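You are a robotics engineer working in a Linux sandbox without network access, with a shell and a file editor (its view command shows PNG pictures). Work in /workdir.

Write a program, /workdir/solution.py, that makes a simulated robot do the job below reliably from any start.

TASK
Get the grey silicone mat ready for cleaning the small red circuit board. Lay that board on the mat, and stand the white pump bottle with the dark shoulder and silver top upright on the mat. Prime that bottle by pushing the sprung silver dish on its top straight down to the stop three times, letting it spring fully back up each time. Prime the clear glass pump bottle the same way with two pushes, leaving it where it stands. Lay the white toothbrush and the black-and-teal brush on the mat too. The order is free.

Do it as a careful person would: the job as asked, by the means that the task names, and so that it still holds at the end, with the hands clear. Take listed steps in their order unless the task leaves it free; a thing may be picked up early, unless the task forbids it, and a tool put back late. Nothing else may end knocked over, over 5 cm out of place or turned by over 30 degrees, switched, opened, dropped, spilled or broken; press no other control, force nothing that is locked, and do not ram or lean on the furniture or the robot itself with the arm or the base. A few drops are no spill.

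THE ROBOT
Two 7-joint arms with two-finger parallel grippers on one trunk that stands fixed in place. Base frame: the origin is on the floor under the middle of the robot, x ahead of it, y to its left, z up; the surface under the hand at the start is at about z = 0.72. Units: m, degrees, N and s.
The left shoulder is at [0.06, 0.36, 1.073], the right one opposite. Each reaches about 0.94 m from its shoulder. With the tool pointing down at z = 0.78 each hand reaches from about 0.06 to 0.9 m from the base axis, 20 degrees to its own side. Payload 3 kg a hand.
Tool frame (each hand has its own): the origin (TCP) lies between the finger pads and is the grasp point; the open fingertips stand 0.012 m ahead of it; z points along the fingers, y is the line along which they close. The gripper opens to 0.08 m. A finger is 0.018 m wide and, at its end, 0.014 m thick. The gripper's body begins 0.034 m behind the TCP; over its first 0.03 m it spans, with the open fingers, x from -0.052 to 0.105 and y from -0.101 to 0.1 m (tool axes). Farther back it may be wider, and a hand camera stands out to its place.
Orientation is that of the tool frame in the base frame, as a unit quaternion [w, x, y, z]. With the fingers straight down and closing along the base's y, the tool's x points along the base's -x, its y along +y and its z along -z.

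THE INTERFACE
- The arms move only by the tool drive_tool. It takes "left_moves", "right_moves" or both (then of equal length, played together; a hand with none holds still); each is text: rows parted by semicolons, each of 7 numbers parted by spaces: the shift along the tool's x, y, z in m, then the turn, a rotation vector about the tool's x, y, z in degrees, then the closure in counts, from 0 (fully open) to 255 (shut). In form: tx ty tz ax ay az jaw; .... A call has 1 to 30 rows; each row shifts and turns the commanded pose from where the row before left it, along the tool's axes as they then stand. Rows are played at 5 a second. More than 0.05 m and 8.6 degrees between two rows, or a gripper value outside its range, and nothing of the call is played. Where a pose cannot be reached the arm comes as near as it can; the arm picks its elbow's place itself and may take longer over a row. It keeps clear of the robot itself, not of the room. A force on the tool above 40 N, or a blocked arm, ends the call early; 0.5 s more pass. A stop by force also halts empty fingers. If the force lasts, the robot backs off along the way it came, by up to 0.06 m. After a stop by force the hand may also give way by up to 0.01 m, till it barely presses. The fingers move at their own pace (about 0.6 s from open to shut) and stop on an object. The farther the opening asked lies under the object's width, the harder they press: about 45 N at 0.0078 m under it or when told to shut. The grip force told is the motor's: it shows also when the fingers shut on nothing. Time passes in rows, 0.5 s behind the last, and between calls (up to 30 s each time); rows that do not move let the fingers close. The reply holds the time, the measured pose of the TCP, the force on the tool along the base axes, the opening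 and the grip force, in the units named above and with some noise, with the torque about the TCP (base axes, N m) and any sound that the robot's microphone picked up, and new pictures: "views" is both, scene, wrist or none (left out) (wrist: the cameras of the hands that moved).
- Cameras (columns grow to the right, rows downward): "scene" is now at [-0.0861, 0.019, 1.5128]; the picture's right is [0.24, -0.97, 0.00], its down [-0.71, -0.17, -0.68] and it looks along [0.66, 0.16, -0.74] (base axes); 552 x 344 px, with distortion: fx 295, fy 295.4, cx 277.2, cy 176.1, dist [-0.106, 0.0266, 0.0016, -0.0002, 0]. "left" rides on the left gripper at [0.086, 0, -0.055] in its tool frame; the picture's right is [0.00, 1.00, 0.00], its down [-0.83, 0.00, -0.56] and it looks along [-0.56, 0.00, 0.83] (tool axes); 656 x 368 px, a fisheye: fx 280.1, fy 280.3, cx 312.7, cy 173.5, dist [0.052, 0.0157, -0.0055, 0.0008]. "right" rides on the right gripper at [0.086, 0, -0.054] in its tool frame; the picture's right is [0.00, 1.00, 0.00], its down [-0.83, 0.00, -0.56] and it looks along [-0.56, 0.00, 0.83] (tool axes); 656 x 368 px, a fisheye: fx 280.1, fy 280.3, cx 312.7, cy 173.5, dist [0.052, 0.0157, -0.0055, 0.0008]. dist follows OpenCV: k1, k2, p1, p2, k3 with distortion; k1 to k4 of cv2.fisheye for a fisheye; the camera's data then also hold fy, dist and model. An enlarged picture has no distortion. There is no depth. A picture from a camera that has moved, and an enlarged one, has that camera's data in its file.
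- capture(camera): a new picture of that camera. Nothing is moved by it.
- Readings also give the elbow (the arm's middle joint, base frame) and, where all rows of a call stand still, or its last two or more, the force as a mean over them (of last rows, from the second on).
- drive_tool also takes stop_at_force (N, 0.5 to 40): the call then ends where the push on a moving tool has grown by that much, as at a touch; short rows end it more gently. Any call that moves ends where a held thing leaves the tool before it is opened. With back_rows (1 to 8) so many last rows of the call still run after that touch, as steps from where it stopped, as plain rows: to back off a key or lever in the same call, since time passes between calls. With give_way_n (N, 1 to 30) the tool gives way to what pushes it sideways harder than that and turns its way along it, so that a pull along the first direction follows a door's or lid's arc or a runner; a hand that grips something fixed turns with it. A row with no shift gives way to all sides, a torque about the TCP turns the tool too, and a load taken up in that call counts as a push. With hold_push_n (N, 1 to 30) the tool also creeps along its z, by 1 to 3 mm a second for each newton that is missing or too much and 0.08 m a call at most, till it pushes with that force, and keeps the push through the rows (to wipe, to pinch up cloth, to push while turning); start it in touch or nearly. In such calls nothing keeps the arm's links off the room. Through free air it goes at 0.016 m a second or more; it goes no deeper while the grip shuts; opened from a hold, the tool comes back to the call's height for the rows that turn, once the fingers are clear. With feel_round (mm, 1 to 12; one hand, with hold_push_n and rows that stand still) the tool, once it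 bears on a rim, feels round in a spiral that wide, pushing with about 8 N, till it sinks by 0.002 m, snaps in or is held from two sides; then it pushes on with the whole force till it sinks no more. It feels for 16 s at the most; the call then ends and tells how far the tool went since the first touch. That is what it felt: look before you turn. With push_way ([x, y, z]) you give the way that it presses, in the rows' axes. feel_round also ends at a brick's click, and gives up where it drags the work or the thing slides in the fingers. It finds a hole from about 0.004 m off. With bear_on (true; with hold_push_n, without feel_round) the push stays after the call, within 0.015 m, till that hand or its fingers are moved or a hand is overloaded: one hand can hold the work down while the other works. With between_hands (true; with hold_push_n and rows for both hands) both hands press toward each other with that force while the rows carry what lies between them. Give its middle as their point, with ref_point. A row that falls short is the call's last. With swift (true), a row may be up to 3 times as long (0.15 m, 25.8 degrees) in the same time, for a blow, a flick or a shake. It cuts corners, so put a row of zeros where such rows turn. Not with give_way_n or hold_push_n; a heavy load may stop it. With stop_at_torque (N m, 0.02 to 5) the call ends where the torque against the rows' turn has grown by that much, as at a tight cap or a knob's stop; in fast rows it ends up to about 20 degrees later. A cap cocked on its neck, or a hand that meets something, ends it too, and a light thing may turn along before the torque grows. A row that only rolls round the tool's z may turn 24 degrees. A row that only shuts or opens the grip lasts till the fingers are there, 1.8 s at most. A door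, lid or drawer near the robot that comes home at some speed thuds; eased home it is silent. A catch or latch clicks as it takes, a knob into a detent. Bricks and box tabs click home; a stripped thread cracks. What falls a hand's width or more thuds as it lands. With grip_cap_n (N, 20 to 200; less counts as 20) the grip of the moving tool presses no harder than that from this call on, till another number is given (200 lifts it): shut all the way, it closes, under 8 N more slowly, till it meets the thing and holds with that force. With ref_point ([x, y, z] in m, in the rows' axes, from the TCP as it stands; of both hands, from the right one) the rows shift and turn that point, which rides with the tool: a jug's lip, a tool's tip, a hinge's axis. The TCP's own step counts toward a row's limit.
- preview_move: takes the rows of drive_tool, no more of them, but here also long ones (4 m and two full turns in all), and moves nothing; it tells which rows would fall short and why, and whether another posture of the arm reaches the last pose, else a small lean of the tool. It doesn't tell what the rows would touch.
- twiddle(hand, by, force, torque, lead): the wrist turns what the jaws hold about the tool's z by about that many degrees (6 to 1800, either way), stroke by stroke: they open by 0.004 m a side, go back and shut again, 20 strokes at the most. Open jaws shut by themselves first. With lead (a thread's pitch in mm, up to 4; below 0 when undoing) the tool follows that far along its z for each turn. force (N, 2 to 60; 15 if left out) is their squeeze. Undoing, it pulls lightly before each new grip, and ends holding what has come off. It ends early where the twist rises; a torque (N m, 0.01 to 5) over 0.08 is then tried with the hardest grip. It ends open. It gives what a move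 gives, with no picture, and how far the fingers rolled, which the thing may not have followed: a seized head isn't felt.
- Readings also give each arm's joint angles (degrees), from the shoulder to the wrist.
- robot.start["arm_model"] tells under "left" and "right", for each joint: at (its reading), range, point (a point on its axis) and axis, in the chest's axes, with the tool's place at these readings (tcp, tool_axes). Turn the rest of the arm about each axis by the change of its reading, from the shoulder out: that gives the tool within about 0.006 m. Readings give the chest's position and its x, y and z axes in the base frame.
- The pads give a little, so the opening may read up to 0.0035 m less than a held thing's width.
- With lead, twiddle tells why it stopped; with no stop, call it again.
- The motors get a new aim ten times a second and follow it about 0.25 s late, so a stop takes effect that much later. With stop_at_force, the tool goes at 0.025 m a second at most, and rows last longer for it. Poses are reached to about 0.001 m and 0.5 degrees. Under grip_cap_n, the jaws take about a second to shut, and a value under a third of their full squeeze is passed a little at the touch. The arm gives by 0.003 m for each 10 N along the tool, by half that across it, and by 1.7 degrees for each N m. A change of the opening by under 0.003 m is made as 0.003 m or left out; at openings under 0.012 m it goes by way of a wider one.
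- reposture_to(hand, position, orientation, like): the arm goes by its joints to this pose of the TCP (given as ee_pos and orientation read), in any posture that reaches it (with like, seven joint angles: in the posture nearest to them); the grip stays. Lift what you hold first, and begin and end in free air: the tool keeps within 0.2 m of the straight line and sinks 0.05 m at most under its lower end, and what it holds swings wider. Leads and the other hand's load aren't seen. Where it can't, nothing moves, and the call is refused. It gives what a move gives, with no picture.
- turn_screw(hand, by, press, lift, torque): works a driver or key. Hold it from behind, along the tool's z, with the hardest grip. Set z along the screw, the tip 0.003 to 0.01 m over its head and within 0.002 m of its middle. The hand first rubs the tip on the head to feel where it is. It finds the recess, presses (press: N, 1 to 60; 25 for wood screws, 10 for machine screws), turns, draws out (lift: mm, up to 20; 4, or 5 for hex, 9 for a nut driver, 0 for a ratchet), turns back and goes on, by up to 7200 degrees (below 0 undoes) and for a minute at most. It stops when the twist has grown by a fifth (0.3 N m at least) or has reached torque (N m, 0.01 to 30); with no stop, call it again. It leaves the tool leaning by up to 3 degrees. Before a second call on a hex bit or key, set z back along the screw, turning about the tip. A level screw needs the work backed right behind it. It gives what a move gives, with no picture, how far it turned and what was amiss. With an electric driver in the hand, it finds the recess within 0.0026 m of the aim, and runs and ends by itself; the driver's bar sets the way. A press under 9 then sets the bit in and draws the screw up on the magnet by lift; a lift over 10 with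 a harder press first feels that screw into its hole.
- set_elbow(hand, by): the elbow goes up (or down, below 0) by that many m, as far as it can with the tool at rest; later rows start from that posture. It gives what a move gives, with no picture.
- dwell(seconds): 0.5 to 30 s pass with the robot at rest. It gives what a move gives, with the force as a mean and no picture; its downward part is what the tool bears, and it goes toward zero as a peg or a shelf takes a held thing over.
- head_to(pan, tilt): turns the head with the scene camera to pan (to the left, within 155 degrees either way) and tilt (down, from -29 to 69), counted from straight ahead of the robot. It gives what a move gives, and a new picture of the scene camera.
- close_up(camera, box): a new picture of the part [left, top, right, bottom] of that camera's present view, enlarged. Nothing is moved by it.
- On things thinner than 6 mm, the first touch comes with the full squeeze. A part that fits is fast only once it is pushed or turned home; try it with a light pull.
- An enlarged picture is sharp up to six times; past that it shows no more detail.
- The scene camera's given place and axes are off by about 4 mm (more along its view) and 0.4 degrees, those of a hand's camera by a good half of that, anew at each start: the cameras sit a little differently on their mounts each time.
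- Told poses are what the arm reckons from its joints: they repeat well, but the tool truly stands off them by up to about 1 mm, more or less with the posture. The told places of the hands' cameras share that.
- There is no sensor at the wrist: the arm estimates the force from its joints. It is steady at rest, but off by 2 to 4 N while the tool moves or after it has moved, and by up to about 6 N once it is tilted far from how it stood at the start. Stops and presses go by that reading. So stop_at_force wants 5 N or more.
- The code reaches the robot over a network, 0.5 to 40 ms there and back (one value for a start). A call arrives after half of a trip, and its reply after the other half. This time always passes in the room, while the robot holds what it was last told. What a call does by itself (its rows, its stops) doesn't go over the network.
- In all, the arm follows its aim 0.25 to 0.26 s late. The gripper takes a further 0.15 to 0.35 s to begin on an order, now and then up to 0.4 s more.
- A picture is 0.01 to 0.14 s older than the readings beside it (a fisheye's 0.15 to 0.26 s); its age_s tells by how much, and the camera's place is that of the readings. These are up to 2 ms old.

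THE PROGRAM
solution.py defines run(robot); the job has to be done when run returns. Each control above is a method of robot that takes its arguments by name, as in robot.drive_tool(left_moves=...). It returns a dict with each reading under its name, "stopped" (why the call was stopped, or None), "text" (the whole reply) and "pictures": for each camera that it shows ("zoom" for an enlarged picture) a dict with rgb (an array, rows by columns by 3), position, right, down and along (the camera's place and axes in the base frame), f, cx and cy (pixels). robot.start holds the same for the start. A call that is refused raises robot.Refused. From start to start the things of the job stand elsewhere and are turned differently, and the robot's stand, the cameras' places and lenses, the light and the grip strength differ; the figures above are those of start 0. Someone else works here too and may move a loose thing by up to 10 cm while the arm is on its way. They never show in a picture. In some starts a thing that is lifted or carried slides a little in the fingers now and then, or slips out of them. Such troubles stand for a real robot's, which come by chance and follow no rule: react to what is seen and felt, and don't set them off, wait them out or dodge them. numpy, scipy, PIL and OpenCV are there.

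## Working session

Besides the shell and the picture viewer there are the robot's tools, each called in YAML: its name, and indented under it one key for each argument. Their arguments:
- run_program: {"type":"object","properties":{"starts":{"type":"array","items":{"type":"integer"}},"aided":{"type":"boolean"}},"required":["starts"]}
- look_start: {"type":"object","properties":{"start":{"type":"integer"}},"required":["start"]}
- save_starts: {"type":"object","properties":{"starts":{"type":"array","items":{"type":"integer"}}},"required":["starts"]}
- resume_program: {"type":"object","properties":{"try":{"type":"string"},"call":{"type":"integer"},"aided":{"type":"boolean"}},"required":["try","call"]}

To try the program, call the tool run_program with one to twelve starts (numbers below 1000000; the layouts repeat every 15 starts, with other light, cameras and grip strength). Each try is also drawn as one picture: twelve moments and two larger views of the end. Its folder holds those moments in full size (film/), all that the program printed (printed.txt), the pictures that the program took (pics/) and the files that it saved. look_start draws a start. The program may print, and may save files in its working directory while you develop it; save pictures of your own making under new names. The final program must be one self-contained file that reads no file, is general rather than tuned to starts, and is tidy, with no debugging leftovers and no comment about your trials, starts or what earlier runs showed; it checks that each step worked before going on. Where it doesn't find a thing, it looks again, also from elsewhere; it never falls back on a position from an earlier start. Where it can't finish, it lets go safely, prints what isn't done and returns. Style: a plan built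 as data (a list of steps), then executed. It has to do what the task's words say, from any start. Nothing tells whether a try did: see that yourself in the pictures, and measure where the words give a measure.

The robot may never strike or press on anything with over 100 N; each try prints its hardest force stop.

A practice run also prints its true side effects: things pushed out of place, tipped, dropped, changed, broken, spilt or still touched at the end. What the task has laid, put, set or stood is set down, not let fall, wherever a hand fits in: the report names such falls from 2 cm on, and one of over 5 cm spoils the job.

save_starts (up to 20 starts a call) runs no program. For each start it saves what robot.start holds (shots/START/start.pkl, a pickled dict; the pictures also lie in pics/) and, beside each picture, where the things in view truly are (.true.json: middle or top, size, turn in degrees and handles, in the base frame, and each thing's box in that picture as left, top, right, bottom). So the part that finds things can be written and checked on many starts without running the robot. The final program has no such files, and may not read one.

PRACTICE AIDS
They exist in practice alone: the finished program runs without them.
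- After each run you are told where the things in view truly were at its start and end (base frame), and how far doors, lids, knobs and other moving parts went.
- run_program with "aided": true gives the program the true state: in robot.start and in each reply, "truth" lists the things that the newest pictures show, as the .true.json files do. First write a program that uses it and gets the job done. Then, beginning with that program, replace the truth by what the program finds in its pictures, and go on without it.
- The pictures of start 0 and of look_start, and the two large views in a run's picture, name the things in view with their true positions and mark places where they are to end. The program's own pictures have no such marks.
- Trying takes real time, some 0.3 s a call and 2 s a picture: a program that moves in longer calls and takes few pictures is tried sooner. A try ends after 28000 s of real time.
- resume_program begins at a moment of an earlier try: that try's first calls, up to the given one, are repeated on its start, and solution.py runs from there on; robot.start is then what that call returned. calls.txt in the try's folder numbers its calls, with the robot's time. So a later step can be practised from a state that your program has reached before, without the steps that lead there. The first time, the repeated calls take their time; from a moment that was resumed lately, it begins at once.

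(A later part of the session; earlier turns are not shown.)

```bash
cd /workdir; cat dev/hook2.py; for s in 16 21 27; do echo "=== $s"; grep -n "STOPPED" runs/008_start$s/log.txt | cut -c1-250; done; sed -n 1,40p runs/008_start16/spy.txt | cut -c1-260
```

```text
# ---- development only ----
import json as _json, builtins as _b, time as _time
np.set_printoptions(suppress=True)
_LOG=open('log.txt','w'); _SPY=[None]
def print(*a,**k):
    s=_SPY[0]; _b.print('[%d]'%(s.n if s else 0),*a,file=_LOG,flush=True)
_NAMES={BOARD:'charger board',TOOTHBRUSH:'cleaning toothbrush',BRUSH:'detail brush',WHITE_BOTTLE:'alcohol pump bottle',GLASS_BOTTLE:'glass dispenser dish'}
class _Spy:
    def __init__(s, robot):
        s._r=robot; s.start=robot.start; s.Refused=robot.Refused; s.n=0; s.log=[]; s.truth={}; s.tag=''; s.calls=open('spy.txt','w')
        s._see(robot.start)
    def _see(s, rep):
        for t in rep.get('truth',[]) or []:
            old=s.truth.get(t['name'])
            if old and t['name'] in list(_NAMES.values())+['solder wire tube'] and np.linalg.norm(np.subtract(old['centre'],t['centre']))>0.004:
                print('      TRUTH',t['name'],old['centre'],old.get('yaw'),'->',t['centre'],t.get('yaw'),t.get('tilt'))
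            s.truth[t['name']]=t
        for cam,p in (rep.get('pictures') or {}).items():
            s.log.append({'n':s.n,'cam':cam,'key':[float(p['f']),float(p['cx'])]+[float(v) for v in p['position']],'tag':s.tag,'seen':[t['name'] for t in rep.get('truth',[])],'things':{n:{k:t.get(k) for k in('centre','yaw','tilt','now')} for n,t in s.truth.items()}})
            _json.dump(s.log,open('truthlog.json','w'))
    def __getattr__(s, name):
        f=getattr(s._r,name)
        def call(**kw):
            s.n+=1
            try: rep=f(**kw)
            except s.Refused as e:
                print('      REFUSED',name,e); raise
            s._see(rep)
            h='left' if 'left_moves' in kw else 'right'
            if name=='drive_tool':
                s.calls.write('%d %s rows=%d %s t=%s pos=%s F=%s w=%s J=%s\n'%(s.n,h,kw[h+'_moves'].count(';')+1,kw.get('stop_at_force',''),rep['time_s'],rep[h+'_ee_pos'],rep[h+'_contact_force'],rep[h+'_grip_width'],rep[h+'_joint angles'])); s.calls.flush()
                if rep['stopped'] and 'as much as was asked' not in rep['stopped']: print('      STOPPED',rep['stopped'],rep[h+'_ee_pos'],rep[h+'_grip_width'])
                if 'sound' in rep['text'] or 'heard' in rep['text']: print('      SOUND',[l for l in rep['text'].split('\n') if 'sound' in l or 'heard' in l])
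            if name=='preview_move' and 'every row' not in rep['text']: print('      PREVIEW',rep['text'][:400])
            return rep
        return call
_locate=locate; _best=[0]
_mf,_mb=match_flat,match_bottle
def _watch(f):
    def g(thing,pictures,mat,area,*a):
        r=f(thing,pictures,mat,area,*a)
        if area.cell==0.001 and r: _best[0]=max(_best[0],max(e[0] for e in r))
        return r
    return g
match_flat,match_bottle=_watch(_mf),_watch(_mb)
def locate(thing,pictures,mat,area,taken=()):
    _best[0]=0; place=_locate(thing,pictures,mat,area,taken); t=_SPY[0].truth.get(_NAMES[thing]); e=''
    if t and place is not None: e='err %s %s'%(np.round((place[:2]-t['centre'][:2])*1000),round(wrapped(place[2]-t['yaw'])) if isinstance(thing,Flat) else '')
    print('      loc',thing.name.split()[-1] if isinstance(thing,Flat) else thing.name.split()[0],len(pictures),area.shape[0],'%.2f'%_best[0],None if place is None else np.round(place,3),e)
    return place
_plan=Planner.plan
def _p(self,pl):
    t=_time.time(); r=_plan(self,pl); print('  PLAN %.0fs mat'%(_time.time()-t),np.round(self.mat,3))
    for s in r: print('     ',s,getattr(s,'grip',None) or (s.yaw,s.tilt),np.round(getattr(s,'goal',s.place),3))
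    return r
Planner.plan=_p
_run=run
def run(robot):
    _SPY[0]=_Spy(robot); t=_time.time(); _run(_SPY[0]); print('real %.0fs'%(_time.time()-t))
=== 16
24:[32]       STOPPED stopped in row 23 (right hand): the force on the tool passed its limit at 40 N (the readings are from after the stop); the commanded pose is now the measured one [0.5582, 0.0102, 0.7323] 0.076
29:[36]       STOPPED stopped in row 6 (right hand): the held thing left the tool; the commanded pose is now the measured one [0.5601, -0.0303, 0.752] 0.0004
=== 21
38:[53]       STOPPED stopped in row 23 (left hand): the force on the tool passed its limit at 40 N (the readings are from after the stop); the commanded pose is now the measured one [0.5808, 0.2195, 0.7319] 0.076
=== 27
24:[33]       STOPPED stopped in row 23 (left hand): the force on the tool passed its limit at 40 N (the readings are from after the stop); the commanded pose is now the measured one [0.2785, -0.1099, 0.7324] 0.076
1 right rows=9  t=2.4 pos=[0.3602, -0.42, 1.3497] F=[1.1, -0.5, -1.4] w=0.0802 J=[-1.8, -38.3, -5.2, 112.3, -3.3, 105.7, -6.7]
2 left rows=11  t=5.1 pos=[0.3595, 0.4199, 1.3494] F=[0.0, -1.1, 0.9] w=0.0802 J=[5.9, -39.0, -9.4, 112.3, -6.0, 106.2, -3.2]
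3 left rows=29  t=13.1 pos=[0.5847, 0.0773, 1.1488] F=[1.4, 0.0, -0.7] w=0.0802 J=[16.4, 10.7, 12.0, 92.3, 1.2, 83.6, 28.4]
8 left rows=29  t=50.4 pos=[0.3617, 0.4206, 1.3496] F=[-0.7, 0.6, -0.4] w=0.0802 J=[5.9, -38.6, -9.5, 112.0, -6.1, 106.1, -3.2]
9 right rows=29  t=56.8 pos=[0.7343, -0.1687, 0.928] F=[-1.9, -0.3, 0.0] w=0.0802 J=[6.7, 29.8, 11.1, 103.7, -29.2, 33.3, 54.2]
13 right rows=1  t=58.6 pos=[0.7345, -0.1686, 0.9276] F=[-0.8, -1.1, 0.0] w=0.0 J=[6.7, 29.8, 11.0, 103.9, -29.3, 33.1, 54.2]
14 right rows=10 10 t=63.8 pos=[0.7891, -0.1864, 0.8728] F=[-1.0, 0.7, -0.9] w=0.0 J=[6.8, 42.4, 8.5, 91.4, -29.3, 31.7, 51.2]
15 right rows=9 25 t=66.1 pos=[0.7889, -0.1867, 0.8531] F=[-3.1, 0.7, 11.8] w=0.0 J=[7.8, 44.4, 7.2, 90.9, -30.1, 30.1, 52.6]
16 right rows=6  t=67.9 pos=[0.7875, -0.1875, 0.8771] F=[-0.5, -0.6, 0.8] w=0.0 J=[7.3, 41.7, 8.0, 91.8, -29.0, 32.3, 51.3]
17 right rows=3  t=69.0 pos=[0.7876, -0.1872, 0.9295] F=[-1.1, -1.7, -0.3] w=0.0 J=[6.1, 36.8, 9.9, 92.0, -26.2, 36.8, 48.4]
18 right rows=29  t=75.4 pos=[0.7367, -0.1701, 0.9302] F=[-0.6, -2.0, 1.0] w=0.0 J=[6.8, 29.7, 10.7, 103.6, -29.1, 33.2, 54.2]
22 right rows=10 10 t=80.6 pos=[0.786, -0.1874, 0.8718] F=[-0.3, -1.4, -0.2] w=0.0 J=[7.0, 42.0, 8.2, 92.1, -29.4, 31.7, 51.2]
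23 right rows=9 25 t=83.0 pos=[0.7857, -0.1877, 0.8531] F=[-0.4, -0.8, 11.2] w=0.0 J=[7.8, 43.8, 7.0, 92.1, -30.4, 29.2, 52.8]
24 right rows=6  t=84.7 pos=[0.7851, -0.1886, 0.8776] F=[0.1, 1.3, -0.4] w=0.0 J=[7.1, 41.3, 8.1, 92.4, -28.8, 32.1, 50.9]
25 right rows=3  t=85.9 pos=[0.7856, -0.189, 0.9298] F=[-0.1, -0.3, 0.2] w=0.0 J=[5.8, 36.4, 10.0, 92.6, -26.0, 36.6, 48.1]
26 right rows=29  t=92.3 pos=[0.5407, 0.0177, 0.931] F=[0.2, -0.2, -0.3] w=0.0 J=[13.7, 22.5, 26.0, 112.6, -13.4, 47.9, 54.3]
30 right rows=1  t=94.0 pos=[0.5407, 0.0175, 0.9303] F=[0.4, -1.0, -0.1] w=0.076 J=[13.6, 22.5, 26.1, 112.6, -13.3, 47.8, 54.2]
31 right rows=8  t=96.1 pos=[0.558, 0.0104, 0.7947] F=[1.6, -1.0, 0.3] w=0.076 J=[16.6, 38.7, 20.2, 110.0, -21.7, 34.8, 57.7]
32 right rows=23 6 t=101.0 pos=[0.5582, 0.0102, 0.7323] F=[-0.5, -1.8, 1.7] w=0.076 J=[19.7, 46.5, 16.4, 106.7, -24.3, 30.2, 59.5]
33 right rows=1  t=101.8 pos=[0.558, 0.0101, 0.7344] F=[-1.7, -2.5, 0.3] w=0.076 J=[19.7, 46.2, 16.4, 106.8, -24.2, 30.4, 59.5]
34 right rows=1  t=103.5 pos=[0.558, 0.0101, 0.7342] F=[-1.7, -2.2, 0.2] w=0.0486 J=[19.7, 46.2, 16.4, 106.8, -24.2, 30.4, 59.5]
35 right rows=3  t=104.6 pos=[0.5576, 0.0102, 0.7489] F=[-0.9, -1.9, 0.1] w=0.0486 J=[18.8, 44.2, 17.4, 108.0, -23.4, 31.0, 58.8]
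36 right rows=30  t=106.2 pos=[0.5601, -0.0303, 0.752] F=[0.0, -0.4, -0.8] w=0.0004 J=[15.3, 41.3, 17.0, 113.0, -24.0, 28.9, 55.0]
37 right rows=1  t=107.5 pos=[0.5599, -0.0306, 0.7517] F=[0.4, -0.8, -0.9] w=0.0635 J=[15.3, 41.3, 17.0, 113.0, -23.9, 28.9, 55.0]
38 right rows=9  t=109.8 pos=[0.56, -0.0304, 0.93] F=[0.3, -1.3, -1.2] w=0.0635 J=[9.4, 20.3, 25.2, 115.7, -12.0, 46.3, 47.1]
39 right rows=29  t=116.4 pos=[0.5843, 0.0783, 1.1501] F=[0.5, -0.4, -0.3] w=0.0635 J=[19.9, 31.5, 28.2, 64.8, -9.2, 91.6, 45.1]
44 right rows=29  t=144.1 pos=[0.5425, -0.0145, 0.9309] F=[-0.2, -1.3, 0.3] w=0.0635 J=[10.7, 19.6, 26.0, 116.7, -11.8, 46.2, 52.4]
48 right rows=1  t=145.4 pos=[0.5423, -0.0143, 0.9298] F=[-0.4, -1.3, 0.9] w=0.0756 J=[10.8, 19.7, 25.9, 116.8, -11.9, 46.1, 52.9]
49 right rows=9  t=147.7 pos=[0.562, -0.0188, 0.7951] F=[-0.3, -1.4, -0.4] w=0.0756 J=[16.0, 36.5, 18.0, 113.1, -19.6, 33.5, 59.9]
50 right rows=24 6 t=153.0 pos=[0.5617, -0.0185, 0.7322] F=[0.7, -1.3, 0.8] w=0.0756 J=[17.6, 44.8, 15.6, 109.9, -23.5, 28.4, 62.6]
51 right rows=1  t=153.8 pos=[0.5621, -0.0195, 0.7343] F=[0.5, -2.0, 0.5] w=0.0756 J=[17.5, 44.4, 15.7, 110.2, -23.5, 28.6, 62.5]
52 right rows=1  t=155.3 pos=[0.5619, -0.0191, 0.7341] F=[0.2, -0.5, -0.1] w=0.0 J=[17.2, 44.5, 15.9, 110.3, -23.3, 28.2, 62.2]
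53 right rows=1  t=156.9 pos=[0.562, -0.0191, 0.7342] F=[0.2, -0.5, -0.3] w=0.0756 J=[17.2, 44.5, 15.9, 110.3, -23.3, 28.2, 62.2]
54 right rows=10  t=159.4 pos=[0.5609, -0.0188, 0.9304] F=[-0.3, -1.0, -0.5] w=0.0756 J=[11.8, 21.3, 23.8, 113.8, -11.7, 47.2, 54.9]
55 right rows=29  t=165.8 pos=[0.5843, 0.0749, 1.1498] F=[0.1, -0.5, 0.1] w=0.0756 J=[19.8, 31.0, 27.8, 65.6, -8.9, 91.5, 44.9]
60 right rows=29  t=195.7 pos=[0.5381, 0.0828, 0.9309] F=[0.0, 0.5, -0.1] w=0.0756 J=[21.0, 29.0, 24.4, 102.4, -14.2, 52.0, 65.5]
64 right rows=1  t=196.8 pos=[0.5381, 0.0828, 0.9309] F=[0.2, 0.4, -0.1] w=0.0756 J=[21.0, 29.0, 24.4, 102.4, -14.2, 52.0, 65.5]
65 right rows=9  t=199.2 pos=[0.5604, 0.0799, 0.7945] F=[-1.0, -0.1, 0.4] w=0.0756 J=[23.7, 44.8, 19.4, 98.1, -21.5, 41.0, 68.2]
66 right rows=23 6 t=204.2 pos=[0.5604, 0.0798, 0.732] F=[1.1, -0.1, 2.9] w=0.0756 J=[25.7, 52.1, 16.7, 95.2, -22.7, 36.0, 69.3]
67 right rows=1  t=205.0 pos=[0.5607, 0.0797, 0.7346] F=[0.7, -0.6, 0.8] w=0.0756 J=[25.6, 51.8, 16.8, 95.4, -22.6, 36.0, 69.2]
```

```bash
cd /workdir; for s in 16 17 18 19 21 23 24 27; do echo "=== $s"; grep -v "loc \|TRUTH\|  put the\|  push the\|touch \|width \|down " runs/008_start$s/log.txt | cut -c1-170; done
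```

```text
=== 16
[7]   PLAN 78s mat [ 0.649 -0.422 -0.667]
[7] Now: push the dish of the glass pump bottle 2 time(s) with the right hand.
[15]     push 12.7 6.3 0.007 True
[23]     push 11.4 6.3 0.007 True
[24] Now: put the red circuit board at (0.60, -0.23) with the right hand.
[32]       STOPPED stopped in row 23 (right hand): the force on the tool passed its limit at 40 N (the readings are from after the stop); the commanded pose is now the me
[36]       STOPPED stopped in row 6 (right hand): the held thing left the tool; the commanded pose is now the measured one [0.5601, -0.0303, 0.752] 0.0004
[38] Planning anew: the red circuit board has slipped out of the fingers.
[43]   PLAN 27s mat [ 0.65  -0.426 -0.417]
[43] Now: put the red circuit board at (0.60, -0.24) with the right hand.
[53] Planning anew: the fingers didn't close on the red circuit board.
[59]   PLAN 32s mat [ 0.649 -0.427 -0.417]
[59] Now: put the red circuit board at (0.60, -0.24) with the right hand.
[79] Now: put the black-and-teal brush at (0.50, -0.18) with the left hand.
[100] Now: put the white pump bottle at (0.62, -0.14) with the left hand.
[119] Now: put the white toothbrush at (0.48, -0.31) with the right hand.
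[142] Now: push the dish of the white pump bottle 3 time(s) with the left hand.
[150]     push 12.7 5.1 0.007 True
[158]     push 10.8 5.4 0.007 True
[166]     push 12.9 4.8 0.007 True
[173]   PLAN 0s mat [ 0.647 -0.422 -0.717]
[174] The mat is ready.
[174] real 375s
=== 17
[7]   PLAN 83s mat [ 0.599 -0.477 -0.3  ]
[7] Now: push the dish of the glass pump bottle 2 time(s) with the right hand.
[15]     push 11.4 6.2 0.007 True
[23]     push 11.8 6.1 0.007 True
[24] Now: put the black-and-teal brush at (0.56, -0.28) with the right hand.
[45] Now: put the white toothbrush at (0.43, -0.27) with the left hand.
[66] Now: put the white pump bottle at (0.49, -0.25) with the left hand.
[86] Now: put the red circuit board at (0.56, -0.18) with the right hand.
[97] Planning anew: the fingers didn't close on the red circuit board.
[103]   PLAN 1s mat [ 0.596 -0.476 -0.633]
[103] Now: put the red circuit board at (0.57, -0.18) with the left hand.
[124] Now: push the dish of the white pump bottle 3 time(s) with the left hand.
[131]     push 12.9 5.3 0.007 True
[139]     push 13.4 5.4 0.007 True
[147]     push 12.7 5.7 0.007 True
[154]   PLAN 0s mat [ 0.601 -0.475 -0.383]
[155] The mat is ready.
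[155] real 303s
=== 18
[7]   PLAN 99s mat [ 0.547 -0.523 -0.381]
[7] Now: push the dish of the glass pump bottle 2 time(s) with the right hand.
[14]     push 11.7 5.9 0.007 True
[22]     push 12.2 6.1 0.007 True
[23] Now: put the red circuit board at (0.47, -0.25) with the left hand.
[45] Now: put the white toothbrush at (0.38, -0.29) with the left hand.
[65] Now: put the white pump bottle at (0.57, -0.30) with the right hand.
[85] Now: put the black-and-teal brush at (0.48, -0.35) with the right hand.
[105] Now: push the dish of the white pump bottle 3 time(s) with the right hand.
[112]     push 15.7 5.5 0.007 True
[120]     push 15.9 5.7 0.007 True
[128]     push 17.6 5.7 0.007 True
[135]   PLAN 0s mat [ 0.546 -0.522 -0.548]
[136] The mat is ready.
[136] real 295s
=== 19
[7]   PLAN 88s mat [ 0.699 -0.477 -0.333]
[7] Now: push the dish of the glass pump bottle 2 time(s) with the right hand.
[15]     push 11.1 5.9 0.007 True
[23]     push 10.0 6.3 0.007 True
[24] Now: put the red circuit board at (0.63, -0.29) with the right hand.
[45] Now: put the black-and-teal brush at (0.59, -0.17) with the left hand.
[66] Now: put the white toothbrush at (0.53, -0.38) with the right hand.
[88] Now: put the white pump bottle at (0.55, -0.24) with the left hand.
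[108] Now: push the dish of the white pump bottle 3 time(s) with the right hand.
[116]     push 16.9 5.5 0.007 True
[124]     push 22.5 5.6 0.007 True
[132]     push 18.2 5.5 0.007 True
[139]   PLAN 0s mat [ 0.696 -0.476 -0.686]
[140] The mat is ready.
[140] real 289s
=== 21
[7]   PLAN 70s mat [ 0.749 -0.324 -0.5  ]
[7] Now: push the dish of the glass pump bottle 2 time(s) with the right hand.
[15]     push 7.6 6.4 0.007 True
[23]     push 9.1 6.4 0.007 True
[24] Now: put the black-and-teal brush at (0.58, -0.08) with the left hand.
[46] Now: put the red circuit board at (0.67, -0.05) with the left hand.
[53]       STOPPED stopped in row 23 (left hand): the force on the tool passed its limit at 40 N (the readings are from after the stop); the commanded pose is now the mea
[66] Now: put the white pump bottle at (0.60, -0.22) with the left hand.
[85] Now: put the white toothbrush at (0.70, -0.12) with the left hand.
[105] Now: push the dish of the white pump bottle 3 time(s) with the right hand.
[112]     push 15.4 5.3 0.007 True
[120]     push 13.9 5.7 0.007 True
[128]     push 15.0 5.8 0.007 True
[136]   PLAN 0s mat [ 0.748 -0.322 -0.542]
[137] The mat is ready.
[137] real 272s
=== 23
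[7]   PLAN 86s mat [ 0.648 -0.43  -0.688]
[7] Now: push the dish of the glass pump bottle 2 time(s) with the right hand.
[15]     push 11.7 5.9 0.007 True
[23]     push 12.5 5.9 0.007 True
[24] Now: put the black-and-teal brush at (0.58, -0.16) with the left hand.
[33]       STOPPED stopped in row 24 (left hand): the force on the tool passed its limit at 40 N (the readings are from after the stop); the commanded pose is now the mea
[36] Planning anew: the fingers didn't close on the black-and-teal brush.
[42]   PLAN 23s mat [ 0.648 -0.426 -0.688]
[42] Now: put the black-and-teal brush at (0.58, -0.16) with the left hand.
[62] Now: put the white pump bottle at (0.50, -0.21) with the left hand.
[81] Now: put the red circuit board at (0.61, -0.24) with the right hand.
[93]       STOPPED stopped in row 6 (right hand): the held thing left the tool; the commanded pose is now the measured one [0.6395, 0.1049, 0.7606] 0.0329
[95] Planning anew: the red circuit board has slipped out of the fingers.
[100]   PLAN 7s mat [ 0.651 -0.426 -0.688]
[100] Now: put the red circuit board at (0.61, -0.25) with the right hand.
[120] Now: put the white toothbrush at (0.58, -0.11) with the right hand.
[140] Now: push the dish of the white pump bottle 3 time(s) with the right hand.
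[147]     push 20.9 5.4 0.007 True
[155]     push 20.4 5.4 0.007 True
[163]     push 17.1 5.4 0.007 True
[170]   PLAN 0s mat [ 0.65  -0.426 -0.688]
[171] The mat is ready.
[171] real 336s
=== 24
[7]   PLAN 88s mat [ 0.451 -0.626 -0.5  ]
[7] Now: push the dish of the glass pump bottle 2 time(s) with the right hand.
[14]     push 17.9 6.6 0.007 True
[22]     push 16.6 6.7 0.007 True
[23] Now: put the black-and-teal brush at (0.28, -0.37) with the left hand.
[29]       PREVIEW left hand would fall short: row 19 (row 19: the arm would meet the other arm; short by 0.133 m and 0.0 degrees; no clear posture reaches the last pose 
[29] Planning anew: the way of the black-and-teal brush is out of reach.
[34]   PLAN 32s mat [ 0.454 -0.622 -0.25 ]
[34] Now: put the black-and-teal brush at (0.30, -0.37) with the left hand.
[38]       PREVIEW left hand would fall short: row 19 (row 19: the arm would meet the other arm; short by 0.097 m and 0.0 degrees; another posture of the arm reaches the 
[38] Planning anew: the way of the black-and-teal brush is out of reach.
[43]   PLAN 37s mat [ 0.451 -0.623 -0.5  ]
[43] Now: put the red circuit board at (0.38, -0.33) with the left hand.
[63] Now: put the white toothbrush at (0.32, -0.40) with the left hand.
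[83] Now: put the black-and-teal brush at (0.44, -0.42) with the right hand.
[104] Now: put the white pump bottle at (0.47, -0.33) with the right hand.
[123] Now: push the dish of the white pump bottle 3 time(s) with the right hand.
[130]     push 4.0 4.7 0.007 False
[138]     push 18.7 5.5 0.007 True
[146]     push 22.6 5.7 0.007 True
[153]   PLAN 0s mat [ 0.45  -0.627 -0.333]
[154] The mat is ready.
[154] real 368s
=== 27
[7]   PLAN 82s mat [ 0.448 -0.521 -0.333]
[7] Now: push the dish of the glass pump bottle 2 time(s) with the right hand.
[14]     push 13.4 6.2 0.007 True
[22]     push 13.6 6.3 0.007 True
[23] Now: put the red circuit board at (0.37, -0.31) with the left hand.
[33]       STOPPED stopped in row 23 (left hand): the force on the tool passed its limit at 40 N (the readings are from after the stop); the commanded pose is now the mea
[46] Now: put the black-and-teal brush at (0.28, -0.28) with the left hand.
[66] Now: put the white toothbrush at (0.42, -0.22) with the right hand.
[87] Now: put the white pump bottle at (0.45, -0.28) with the left hand.
[107] Now: push the dish of the white pump bottle 3 time(s) with the left hand.
[114]     push 12.5 5.9 0.007 True
[122]     push 12.1 5.6 0.007 True
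[130]     push 12.3 5.6 0.007 True
[137]   PLAN 0s mat [ 0.452 -0.528 -0.533]
[138] The mat is ready.
[138] real 283s
```

```bash
cd /workdir/dev; cat p1_things.py p2_vision.py
```

```text
"""Get the silicone mat ready for cleaning the red circuit board.

A hand camera surveys the bench, and the things are found by their known shapes and
colours. From that a plan is built as a list of steps (Prime, Put) and then executed.
Every step looks again from close by before it touches anything and checks its result.
If a step fails, or something is no longer where the plan took it to be, a new plan is
built for what is left.

Units are metres, degrees and newtons. A place is (x, y, yaw) in the base frame; a tool
pose is (x, y, z, yaw, tilt), where yaw and tilt 0 point the fingers straight down with
the camera on the robot's side, and a tilt swings the fingers away from the camera.
"""
from dataclasses import dataclass, replace
from functools import cache
from itertools import product

import cv2
import numpy as np
from scipy.ndimage import maximum_filter1d
from scipy.spatial.transform import Rotation

# ------------------------------------------------------------------ the bench and the things

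TABLE_Z = 0.72
MAT_HALF = (0.204, 0.35)
MAT_THICKNESS = 0.003
TABLE_FRONT = -0.215                        # the table's edge, from the middle of the mat
WORK_AREA = ((-0.2, 0.24), (0.0, 1.0))      # x and y ranges, from the middle of the mat
CLUTTER_HEIGHT, WIRE_HEIGHT = 0.028, 0.006  # allowed for other things that are seen lying about

# The bench's tall equipment, from the middle of the mat: two ends (x, y, height) and a radius.
EQUIPMENT = (
    ((0.285, 0.325, 0.19), (0.12, -0.045, 0.29), 0.024),    # microscope boom
    ((0.02, -0.06, 0.30), (0.12, 0.0, 0.29), 0.04),         # its head arm
    ((-0.135, -0.11, 0.54), (0.02, -0.09, 0.46), 0.07),     # microscope
    ((0.03, 0.03, 0.10), (0.30, 0.055, 0.19), 0.04),        # fume hose
    ((0.21, 0.68, 0.14), (0.24, 0.65, 0.30), 0.03),         # hot air hose
    ((0.24, 0.65, 0.30), (0.45, 0.65, 0.50), 0.03),
    ((0.37, 0.66, 0.20), (0.37, 0.90, 0.20), 0.08),         # hot air station, power supply
    ((0.275, 0.54, 0.04), (0.50, 0.54, 0.04), 0.03),        # socket strip
    ((0.058, 0.817, 0.065), (0.058, 0.935, 0.065), 0.014),  # box of wipes
    ((0.058, 0.817, 0.065), (0.138, 0.817, 0.065), 0.014),
    ((0.1, 0.86, 0.03), (0.1, 0.9, 0.03), 0.05),
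)

GREY, SHADOW, WHITE, DARK = (128, 128, 128), (112, 112, 112), (185, 182, 180), (50, 50, 52)
RED, GREEN, LIME, TEAL = (190, 102, 108), (52, 92, 70), (92, 128, 74), (44, 128, 146)


@dataclass(frozen=True, eq=False)
class Flat:
    """A thing that lies on the bench."""
    name: str
    size: tuple         # length, width, height
    parts: tuple        # seen from above, in mm: colour, middle y, outline as (x, width) pairs
    limits: tuple       # the contrast in each shade beyond which more doesn't count
    holds: tuple        # ways to hold it: place along it, turn of the jaws, width, cost
    sure: float         # the match from which it counts as found


@dataclass(frozen=True, eq=False)
class Bottle:
    """An upright pump bottle; its height is that of the dish's rim."""
    name: str
    size: tuple
    rims: tuple         # visible edges, in mm: height, radius, half the arc towards the viewer
    walls: tuple        # upright outlines, in mm: lower height, upper height, radius
    dark_band: tuple    # in mm: (height, radius) on a dark band and on the light wall under it
    holds: tuple
    sure: float


BOARD = Flat(
    "red circuit board", (0.07, 0.05, 0.016),
    parts=((RED, 0, ((-35, 50), (35, 50))),
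           (GREEN, 0, ((-34, 24), (-25, 24))),
           (DARK, 0, ((-13, 12), (-5, 12))),
           (DARK, -17, ((-11, 8), (9, 8)))),
    limits=(0.04, 0.14, 0.03),
    holds=((0.0, 0, 0.05, 0), (0.012, 0, 0.05, 1), (-0.012, 0, 0.05, 1),
           (0.021, 0, 0.05, 3), (-0.021, 0, 0.05, 3), (0.0, 90, 0.07, 8)),
    sure=0.5)
TOOTHBRUSH = Flat(
    "white toothbrush", (0.178, 0.013, 0.014),
    parts=((SHADOW, 0, ((-91, 9), (-45, 19), (30, 11), (60, 12), (64, 17), (91, 17))),
           (WHITE, 0, ((-89, 4), (-65, 10), (-45, 12), (-10, 9), (30, 5), (61, 5), (63, 10),
                       (89, 10))),
           (LIME, 0, ((-61, 5), (-48, 5)))),
    limits=(0.4, 0.6, 0.6),
    holds=((-0.015, 0, 0.01, 0), (-0.03, 0, 0.011, 0.5), (0.0, 0, 0.009, 1), (-0.045, 0, 0.012, 2),
           (0.018, 0, 0.007, 4), (-0.062, 0, 0.011, 5), (0.045, 0, 0.005, 9),
           (0.075, 0, 0.01, 9)),
    sure=0.5)
BRUSH = Flat(
    "black-and-teal brush", (0.135, 0.013, 0.014),
    parts=((DARK, 0, ((-67, 5), (-48, 10), (-22, 12), (17, 12), (18, 6), (39, 6), (40, 11),
                      (67, 11))),
           (TEAL, 0, ((-22, 12), (17, 12))),
           (TEAL, 0, ((43, 8), (65, 8)))),
    limits=(0.8, 1.2, 0.8),
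    holds=((-0.004, 0, 0.012, 0), (0.009, 0, 0.012, 1), (-0.018, 0, 0.012, 1),
           (-0.034, 0, 0.011, 2), (-0.05, 0, 0.01, 5), (0.028, 0, 0.006, 7), (0.052, 0, 0.011, 6)),
    sure=0.5)
WHITE_BOTTLE = Bottle(
    "white pump bottle", (0.057, 0.057, 0.118),
    rims=((118, 19.5, 180), (113, 16, 180), (95, 23, 90), (80, 23, 75), (57, 27, 75),
          (1, 28, 75)),
    walls=((5, 55, 28.5), (58, 76, 26.5), (81, 94, 23)),
    dark_band=((68, 26.5), (45, 28.5)),
    holds=((0.0, 0, 0.046, 0),),
    sure=0.45)
GLASS_BOTTLE = Bottle(
    "glass pump bottle", (0.062, 0.062, 0.122),
    rims=((124, 15.6, 180), (119.5, 13.1, 180), (100, 18.4, 90), (93, 18.6, 60), (87, 18.6, 75)),
    walls=((87, 100, 18.4),),
    dark_band=(),
    holds=(),
    sure=0.42)
THINGS = (BOARD, TOOTHBRUSH, BRUSH, WHITE_BOTTLE, GLASS_BOTTLE)

# ------------------------------------------------------------------ geometry


def turned(yaw, x, y):
    """(x, y) turned by yaw, stacked on the last axis; the arguments broadcast."""
    c, s = np.cos(np.radians(yaw)), np.sin(np.radians(yaw))
    return np.stack(np.broadcast_arrays(c * x - s * y, s * x + c * y), -1)


def from_frame(place, x, y):
    return place[:2] + turned(place[2], x, y)


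def into_frame(place, xy):
    return turned(-place[2], xy[..., 0] - place[0], xy[..., 1] - place[1])


def at_height(xy, z):
    return np.concatenate([xy, np.broadcast_to(z, xy.shape[:-1])[..., None]], -1)


def steps(half, step):
    """Evenly spaced values from -half to half."""
    n = int(round(half / step))
    return np.arange(-n, n + 1) * step


def pairs(xs, ys):
    return np.stack(np.meshgrid(xs, ys, indexing="ij"), -1).reshape(-1, 2)


def wrapped(angle):
    return (angle + 180) % 360 - 180


def inside_mat(mat, xy):
    """How far points lie inside the mat's outline; below 0 outside."""
    return np.min(MAT_HALF - np.abs(into_frame(mat, xy)), -1)


def inside_table(mat, xy):
    return into_frame(mat, xy)[..., 0] - TABLE_FRONT


def floor_z(mat, xy):
    return TABLE_Z + MAT_THICKNESS * (inside_mat(mat, xy) > 0)


class Grid:
    """A raster on the bench round a place: columns run along its x, rows along its y."""

    def __init__(self, place, half, cell):
        self.place, self.cell = np.asarray(place, float), cell
        self.xs, self.ys = steps(half[0], cell), steps(half[1], cell)
        self.shape = (len(self.ys), len(self.xs))

    def points(self):
        return from_frame(self.place, self.xs[None, :], self.ys[:, None])

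    def index(self, xy):
        """The fractional (column, row) of points."""
        return (into_frame(self.place, xy) - (self.xs[0], self.ys[0])) / self.cell

    def sample(self, raster, xy):
        """The raster's values at points; those beyond it take the value at its border."""
        index = np.rint(self.index(xy)).astype(np.int32)
        return raster[np.clip(index[..., 1], 0, self.shape[0] - 1),
                      np.clip(index[..., 0], 0, self.shape[1] - 1)]

    def hull(self, xy):
        """The mask of the points' convex hull."""
        mask = np.zeros(self.shape, np.uint8)
        cv2.fillConvexPoly(mask, cv2.convexHull(np.rint(self.index(xy)).astype(np.int32)), 1)
        return mask > 0

    def disc(self, radius):
        size = 2 * int(round(radius / self.cell)) + 1
        return cv2.getStructuringElement(cv2.MORPH_ELLIPSE, (size, size))


def work_grid(mat, cell, border=0.0):
    middle, span = np.mean(WORK_AREA, 1), np.ptp(WORK_AREA, axis=1)
    return Grid((*from_frame(mat, *middle), mat[2]), span / 2 + border, cell)


def footprint(thing, places):
    """Points that cover a thing's underside at a place, or at each of several."""
    length, width = thing.size[:2]
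    points = pairs(np.linspace(-length / 2, length / 2, int(length / 0.01) + 2),
                   np.linspace(-width / 2, width / 2, int(width / 0.014) + 2))
    if isinstance(thing, Bottle):
        points *= np.minimum(1, width / 2 / np.maximum(np.hypot(*points.T), 1e-9))[:, None]
    return places[..., None, :2] + turned(places[..., 2:], *points.T)


# ------------------------------------------------------------------ vision


def project(picture, points):
    """The pixels of points in a picture, and whether the picture shows them."""
    axes = np.array([picture["right"], picture["down"], picture["along"]], np.float32)
    x, y, z = np.moveaxis((points - picture["position"]).astype(np.float32) @ axes.T, -1, 0)
    model, k = picture.get("model"), picture.get("dist")
    shown = z > 0.4 * np.hypot(x, y)
    u, v = x / np.maximum(z, 1e-3), y / np.maximum(z, 1e-3)
    if model == "fisheye":
        r = np.maximum(np.hypot(u, v), 1e-6)
        angle = np.arctan(r)
        scale = angle * np.polyval([*k[::-1], 1], angle ** 2) / r
        u, v = u * scale, v * scale
    elif model == "radial":
        r2 = u * u + v * v
        shown &= r2 < 3
        scale = np.polyval([k[4], k[1], k[0], 1], r2)
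        u, v = (u * scale + 2 * k[2] * u * v + k[3] * (r2 + 2 * u * u),
                v * scale + 2 * k[3] * u * v + k[2] * (r2 + 2 * v * v))
    column = picture["cx"] + picture["f"] * u
    row = picture["cy"] + picture.get("fy", picture["f"]) * v
    height, width = picture["rgb"].shape[:2]
    shown &= (column >= 0) & (column <= width - 1) & (row >= 0) & (row <= height - 1)
    return np.stack([column, row], -1).astype(np.float32), shown


def pixel_size(picture, xy):
    """About how much of the bench one pixel covers at a point."""
    ray = np.array([xy[0], xy[1], TABLE_Z]) - picture["position"]
    return max(ray @ picture["along"], 0.05) / picture["f"]


def shades(rgb):
    """Lightness, red against green and blue against yellow, all as logarithms."""
    r, g, b = np.moveaxis(np.log(np.asarray(rgb, np.float32) + 10), -1, 0)
    return np.stack([(r + g + b) / 3, r - g, b - (r + g) / 2], -1)


def top_view(pictures, grid, z):
    """Pictures taken from one spot, joined as the level z looks from above, and what is seen."""
    points = at_height(grid.points(), z)
    total, weight = np.zeros((*grid.shape, 3), np.float32), np.zeros(grid.shape, np.float32)
    for picture in pictures:
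        pixels, shown = project(picture, points)
        if not shown.any():
            continue
        blur = max(0.4 * grid.cell / pixel_size(picture, grid.place), 0.4)
        smooth = cv2.GaussianBlur(picture["rgb"].astype(np.float32), (0, 0), blur)
        view = shades(cv2.remap(smooth, pixels, None, cv2.INTER_LINEAR))
        shared = shown & (weight > 0)
        if shared.any():        # each picture has its own exposure
            view += np.median(total[shared] / weight[shared, None] - view[shared], 0)
        to_border = np.minimum(pixels, np.array(smooth.shape[1::-1]) - pixels).min(-1)
        share = np.where(shown, to_border + 1, 0).astype(np.float32)
        total += view * share[..., None]
        weight += share
    seen = weight > 0
    view = total / np.maximum(weight, 1e-6)[..., None]
    if seen.any():
        view[~seen] = np.median(view[seen], 0)
    return view, seen


def contrast(view, grid, span):
    """How a top view differs from its background, the median over about that span."""
    middle, gain = np.median(view, (0, 1)), np.float32([80, 150, 150])
    coded = np.clip((view - middle) * gain + 128.5, 0, 255).astype(np.uint8)
    background = cv2.medianBlur(coded, 2 * int(span / grid.cell / 2) + 1).astype(np.float32)
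    return view - middle - (background - 128) / gain


def limited(difference, limits):
    return (np.tanh(difference / limits) * limits).astype(np.float32)


def mat_fit(pictures, grid, places, gap):
    """How well the mat's edges show at places: a darker, bluer inside against the table."""
    along_x, along_y = np.linspace(-0.18, 0.18, 16), np.linspace(0.05, 0.33, 10)
    edge = np.concatenate([pairs(along_x, [MAT_HALF[1]]), pairs([MAT_HALF[0]], along_y),
                           pairs([-MAT_HALF[0]], along_y)])
    outward = np.repeat([(0, 1), (1, 0), (-1, 0)], (16, 10, 10), 0)
    view, seen = top_view(pictures, grid, TABLE_Z + MAT_THICKNESS / 2)
    view[~seen] = np.nan

    def shade(offset):
        spots = edge + outward * offset
        return grid.sample(view, places[:, None, :2] + turned(places[:, 2:], *spots.T))

    step = shade(-gap) - shade(gap)
    fit = np.exp(-0.5 * (((step - (-0.31, 0.015, 0.065)) / (0.13, 0.05, 0.05)) ** 2).sum(-1))
    if gap > -TABLE_FRONT - MAT_HALF[0]:     # in front, such a gap reaches over the table's edge
        fit[:, -10:] = np.clip(step[:, -10:, 0], 0, 1) * fit[:, :16].mean(1, keepdims=True)
    return np.nan_to_num(fit).mean(1)


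def best_mat(views, guess, half, step, yaws, gap):
    """The best place for the mat near a guess, and its fit in the view that shows it best."""
    grid = Grid(guess, np.add(half, 0.45), min(step, gap / 2))
    shifts = pairs(steps(half[0], step), steps(half[1], step))
    places = guess + np.concatenate([at_height(shifts, yaw) for yaw in yaws])
    fits = np.array([mat_fit(pictures, grid, places, gap) for pictures in views])
    total = fits.sum(0)
    near_best = (total > 0.95 * total.max()) & (
        np.hypot(*(places - places[total.argmax()])[:, :2].T) < 0.02)
    if not near_best.any():
        return guess, 0.0
    return places[near_best].mean(0), fits[:, total.argmax()].max()


def find_mat(pictures):
    """The mat's place from wide pictures taken from anywhere, or None."""
    views = [[picture] for picture in pictures]
    place, _ = best_mat(views, np.array([0.6, -0.35, 0]), (0.35, 0.55), 0.012, steps(12, 4), 0.018)
    place, fit = best_mat(views, place, (0.024, 0.024), 0.003, steps(4, 1), 0.006)
    return place if fit > 0.2 else None


def refine_mat(pictures, guess):
    place, fit = best_mat([pictures], guess, (0.018, 0.018), 0.0015, steps(3, 0.5), 0.004)
    return place if fit > 0.2 else guess


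def flat_pattern(thing, cell):
    """A flat thing with a strip of bench round it, as contrast of zero mean and unit length."""
    grid = Grid((0, 0, 0), np.add(thing.size[:2], 0.014) / 2, cell)
    fine = 5
    canvas = np.full((grid.shape[0] * fine, grid.shape[1] * fine, 3), GREY, np.uint8)
    for colour, y, outline in thing.parts:
        corners = ([(x, y + width / 2) for x, width in outline]
                   + [(x, y - width / 2) for x, width in outline[::-1]])
        index = (grid.index(np.array(corners) / 1000) + 0.5) * fine - 0.5
        cv2.fillPoly(canvas, [np.rint(index).astype(np.int32)], colour)
    small = cv2.resize(canvas, grid.shape[::-1], interpolation=cv2.INTER_AREA)
    pattern = limited(cv2.GaussianBlur(shades(small), (0, 0), 0.6) - shades(GREY), thing.limits)
    pattern -= pattern.mean((0, 1))
    return pattern / np.linalg.norm(pattern)


def match_flat(thing, pictures, mat, area, yaws):
    """For each yaw and its opposite, the best (match, place) of a flat thing in an area."""
    reach = thing.size[0] / 2 + 0.03
    grid = Grid(area.place, (area.xs[-1] + reach, area.ys[-1] + reach), area.cell)
    view, seen = top_view(pictures, grid, TABLE_Z + 0.007)
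    seen &= inside_table(mat, grid.points()) > 0.015
    image = limited(contrast(view, grid, 0.11), thing.limits) * seen[..., None]
    pattern = flat_pattern(thing, grid.cell)
    rows, columns = pattern.shape[:2]
    corners = from_frame(area.place, *pairs(area.xs[[0, -1]], area.ys[[0, -1]]).T)
    faint = (0.1 * max(thing.limits)) ** 2      # patterns this faint match only in part
    found = []
    for yaw in yaws:
        frame = np.array([*area.place[:2], yaw])
        middles = Grid(frame, np.abs(into_frame(frame, corners)).max(0), grid.cell)
        window = Grid(frame, (middles.xs[-1] + columns // 2 * grid.cell,
                              middles.ys[-1] + rows // 2 * grid.cell), grid.cell)
        patch = cv2.remap(image, grid.index(window.points()).astype(np.float32), None,
                          cv2.INTER_LINEAR)
        spread = cv2.blur(patch * patch, (columns, rows)) - cv2.blur(patch, (columns, rows)) ** 2
        spread = spread.sum(-1)[rows // 2:-(rows // 2), columns // 2:-(columns // 2)]
        norm = np.sqrt((spread + faint) * rows * columns)
        points = middles.points()
        allowed = (np.abs(into_frame(area.place, points)) <= (area.xs[-1], area.ys[-1])).all(-1)
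        for turn, drawn in ((0, pattern), (180, pattern[::-1, ::-1].copy())):
            match = cv2.matchTemplate(patch, drawn, cv2.TM_CCORR) / norm * allowed
            best = np.unravel_index(match.argmax(), match.shape)
            found.append((match[best], np.array([*points[best], wrapped(yaw + turn)])))
    return found


def edge_field(picture, blur):
    """The direction of the picture's edges as a doubled angle, weighted by their clarity."""
    light = cv2.GaussianBlur(shades(picture["rgb"])[..., 0], (0, 0), max(blur / 2, 0.7))
    gy, gx = np.gradient(light * max(blur, 1.4))
    tensor = cv2.GaussianBlur(np.stack([gx * gx - gy * gy, 2 * gx * gy, gx * gx + gy * gy], -1),
                              (0, 0), max(blur * 0.7, 0.7))
    return tensor[..., :2] / (tensor[..., 2:] + 0.05 ** 2), light


def bottle_fit(thing, picture, mat, spots, blur):
    """How well a bottle's outline and tones show in a picture if it stands at those spots."""
    marks = [(h, r, a) for h, r, arc in thing.rims for a in np.arange(7.5 - arc, arc, 15)]
    marks += [(h, r, a) for low, high, r in thing.walls
              for h in np.arange(low, high, 9) for a in (-84, 84)]
    field, light = edge_field(picture, blur / pixel_size(picture, spots.mean(0)))
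    towards = picture["position"][:2] - spots
    facing = np.degrees(np.arctan2(towards[:, 1], towards[:, 0]))[:, None]
    floor = floor_z(mat, spots)[:, None]

    def pixels(height, radius, angle):
        xy = spots[:, None] + turned(facing + angle, radius / 1000, 0)
        return project(picture, at_height(xy, floor + height / 1000))

    height, radius, angle = np.array(marks).T
    here, shown = pixels(height, radius, angle)
    tx, ty = np.moveaxis(pixels(height, radius, angle + 2)[0] - here, -1, 0)
    edges = cv2.remap(field, here, None, cv2.INTER_LINEAR)
    along = (edges[..., 0] * (ty * ty - tx * tx) - edges[..., 1] * 2 * tx * ty)
    fit = (shown * along / (tx * tx + ty * ty + 1e-12)).mean(1)
    if thing.dark_band:
        dark, bright = (cv2.remap(light, pixels(h, r, steps(60, 15))[0], None, cv2.INTER_LINEAR)
                        for h, r in thing.dark_band)
        fit *= 0.6 + 0.4 * np.clip((bright - dark) / 0.5, 0, 1).mean(1)
    return fit


def match_bottle(thing, pictures, mat, area):
    """The local peaks, as (match, place), of a bottle's fit over an area."""
    points = area.points()
    match = np.zeros(area.shape, np.float32)
    for picture in pictures:
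        shown = project(picture, at_height(points, TABLE_Z + thing.size[2]))[1]
        if shown.any():
            parts = np.array_split(points[shown], shown.sum() // 8000 + 1)
            fit = [bottle_fit(thing, picture, mat, spots, 0.6 * area.cell) for spots in parts]
            match[shown] = np.maximum(match[shown], np.concatenate(fit))
    peaks = (match >= cv2.dilate(match, area.disc(0.012))) & (match > 0)
    return list(zip(match[peaks], at_height(points[peaks], 0.0)))


def strongest(found, count, taken):
    """The best few places of (match, place) that lie apart, and not where one is taken."""
    kept = []
    for _, place in sorted(found, key=lambda entry: -entry[0]):
        if len(kept) < count and all(np.hypot(*(place - p)[:2]) > 0.02 for p in [*kept, *taken]):
            kept.append(place)
    return kept


def locate(thing, pictures, mat, area, taken=()):
    """The place of a thing in an area, by a coarse search and then fine ones; or None."""
    found = [(thing.sure, None)]
    if isinstance(thing, Bottle):
        for guess in strongest(match_bottle(thing, pictures, mat, area), 4, taken):
            found += match_bottle(thing, pictures, mat, Grid(guess, (0.005, 0.005), 0.001))
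    else:
        coarse = match_flat(thing, pictures, mat, area, range(0, 180, 5))
        for guess in strongest(coarse, 3, taken):
            found += match_flat(thing, pictures, mat, Grid(guess, (0.012, 0.005), 0.001),
                                guess[2] + steps(4, 1))
    return max(found, key=lambda entry: entry[0])[1]


def find_clutter(pictures, mat, places, grid):
    """The height to allow for other things that are seen lying about."""
    view, seen = top_view(pictures, grid, TABLE_Z + MAT_THICKNESS)
    points, eye = grid.points(), pictures[0]["position"]
    hidden = inside_table(mat, points) < 0.005
    for thing, place in places.items():
        base = footprint(thing, place)
        rise = thing.size[2] / (eye[2] - TABLE_Z - thing.size[2])
        hidden |= grid.hull(np.concatenate([base, base + (base - eye[:2]) * rise]))
    seen &= cv2.dilate(hidden.astype(np.uint8), grid.disc(0.01)) == 0
    from_corner = np.linalg.norm(MAT_HALF - np.abs(into_frame(mat, points)), axis=-1)
    plain = seen & (np.abs(inside_mat(mat, points)) > 0.007) & (from_corner > 0.045)
    bodies = (np.linalg.norm(contrast(view, grid, 0.06), axis=-1) > 0.17) & plain
    bodies = cv2.morphologyEx(bodies.astype(np.uint8), cv2.MORPH_OPEN, grid.disc(0.002))
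    bodies = cv2.morphologyEx(bodies, cv2.MORPH_CLOSE, grid.disc(0.012))
    lines = (np.abs(contrast(view, grid, 0.007)[..., 0]) > 0.04) & plain
    _, label, sizes, _ = cv2.connectedComponentsWithStats(
        cv2.dilate(lines.astype(np.uint8), grid.disc(0.002)))
    lines = (label > 0) & (sizes[label, 2:4].max(-1) * grid.cell > 0.03)
    return np.maximum(bodies * CLUTTER_HEIGHT, lines * WIRE_HEIGHT)
```

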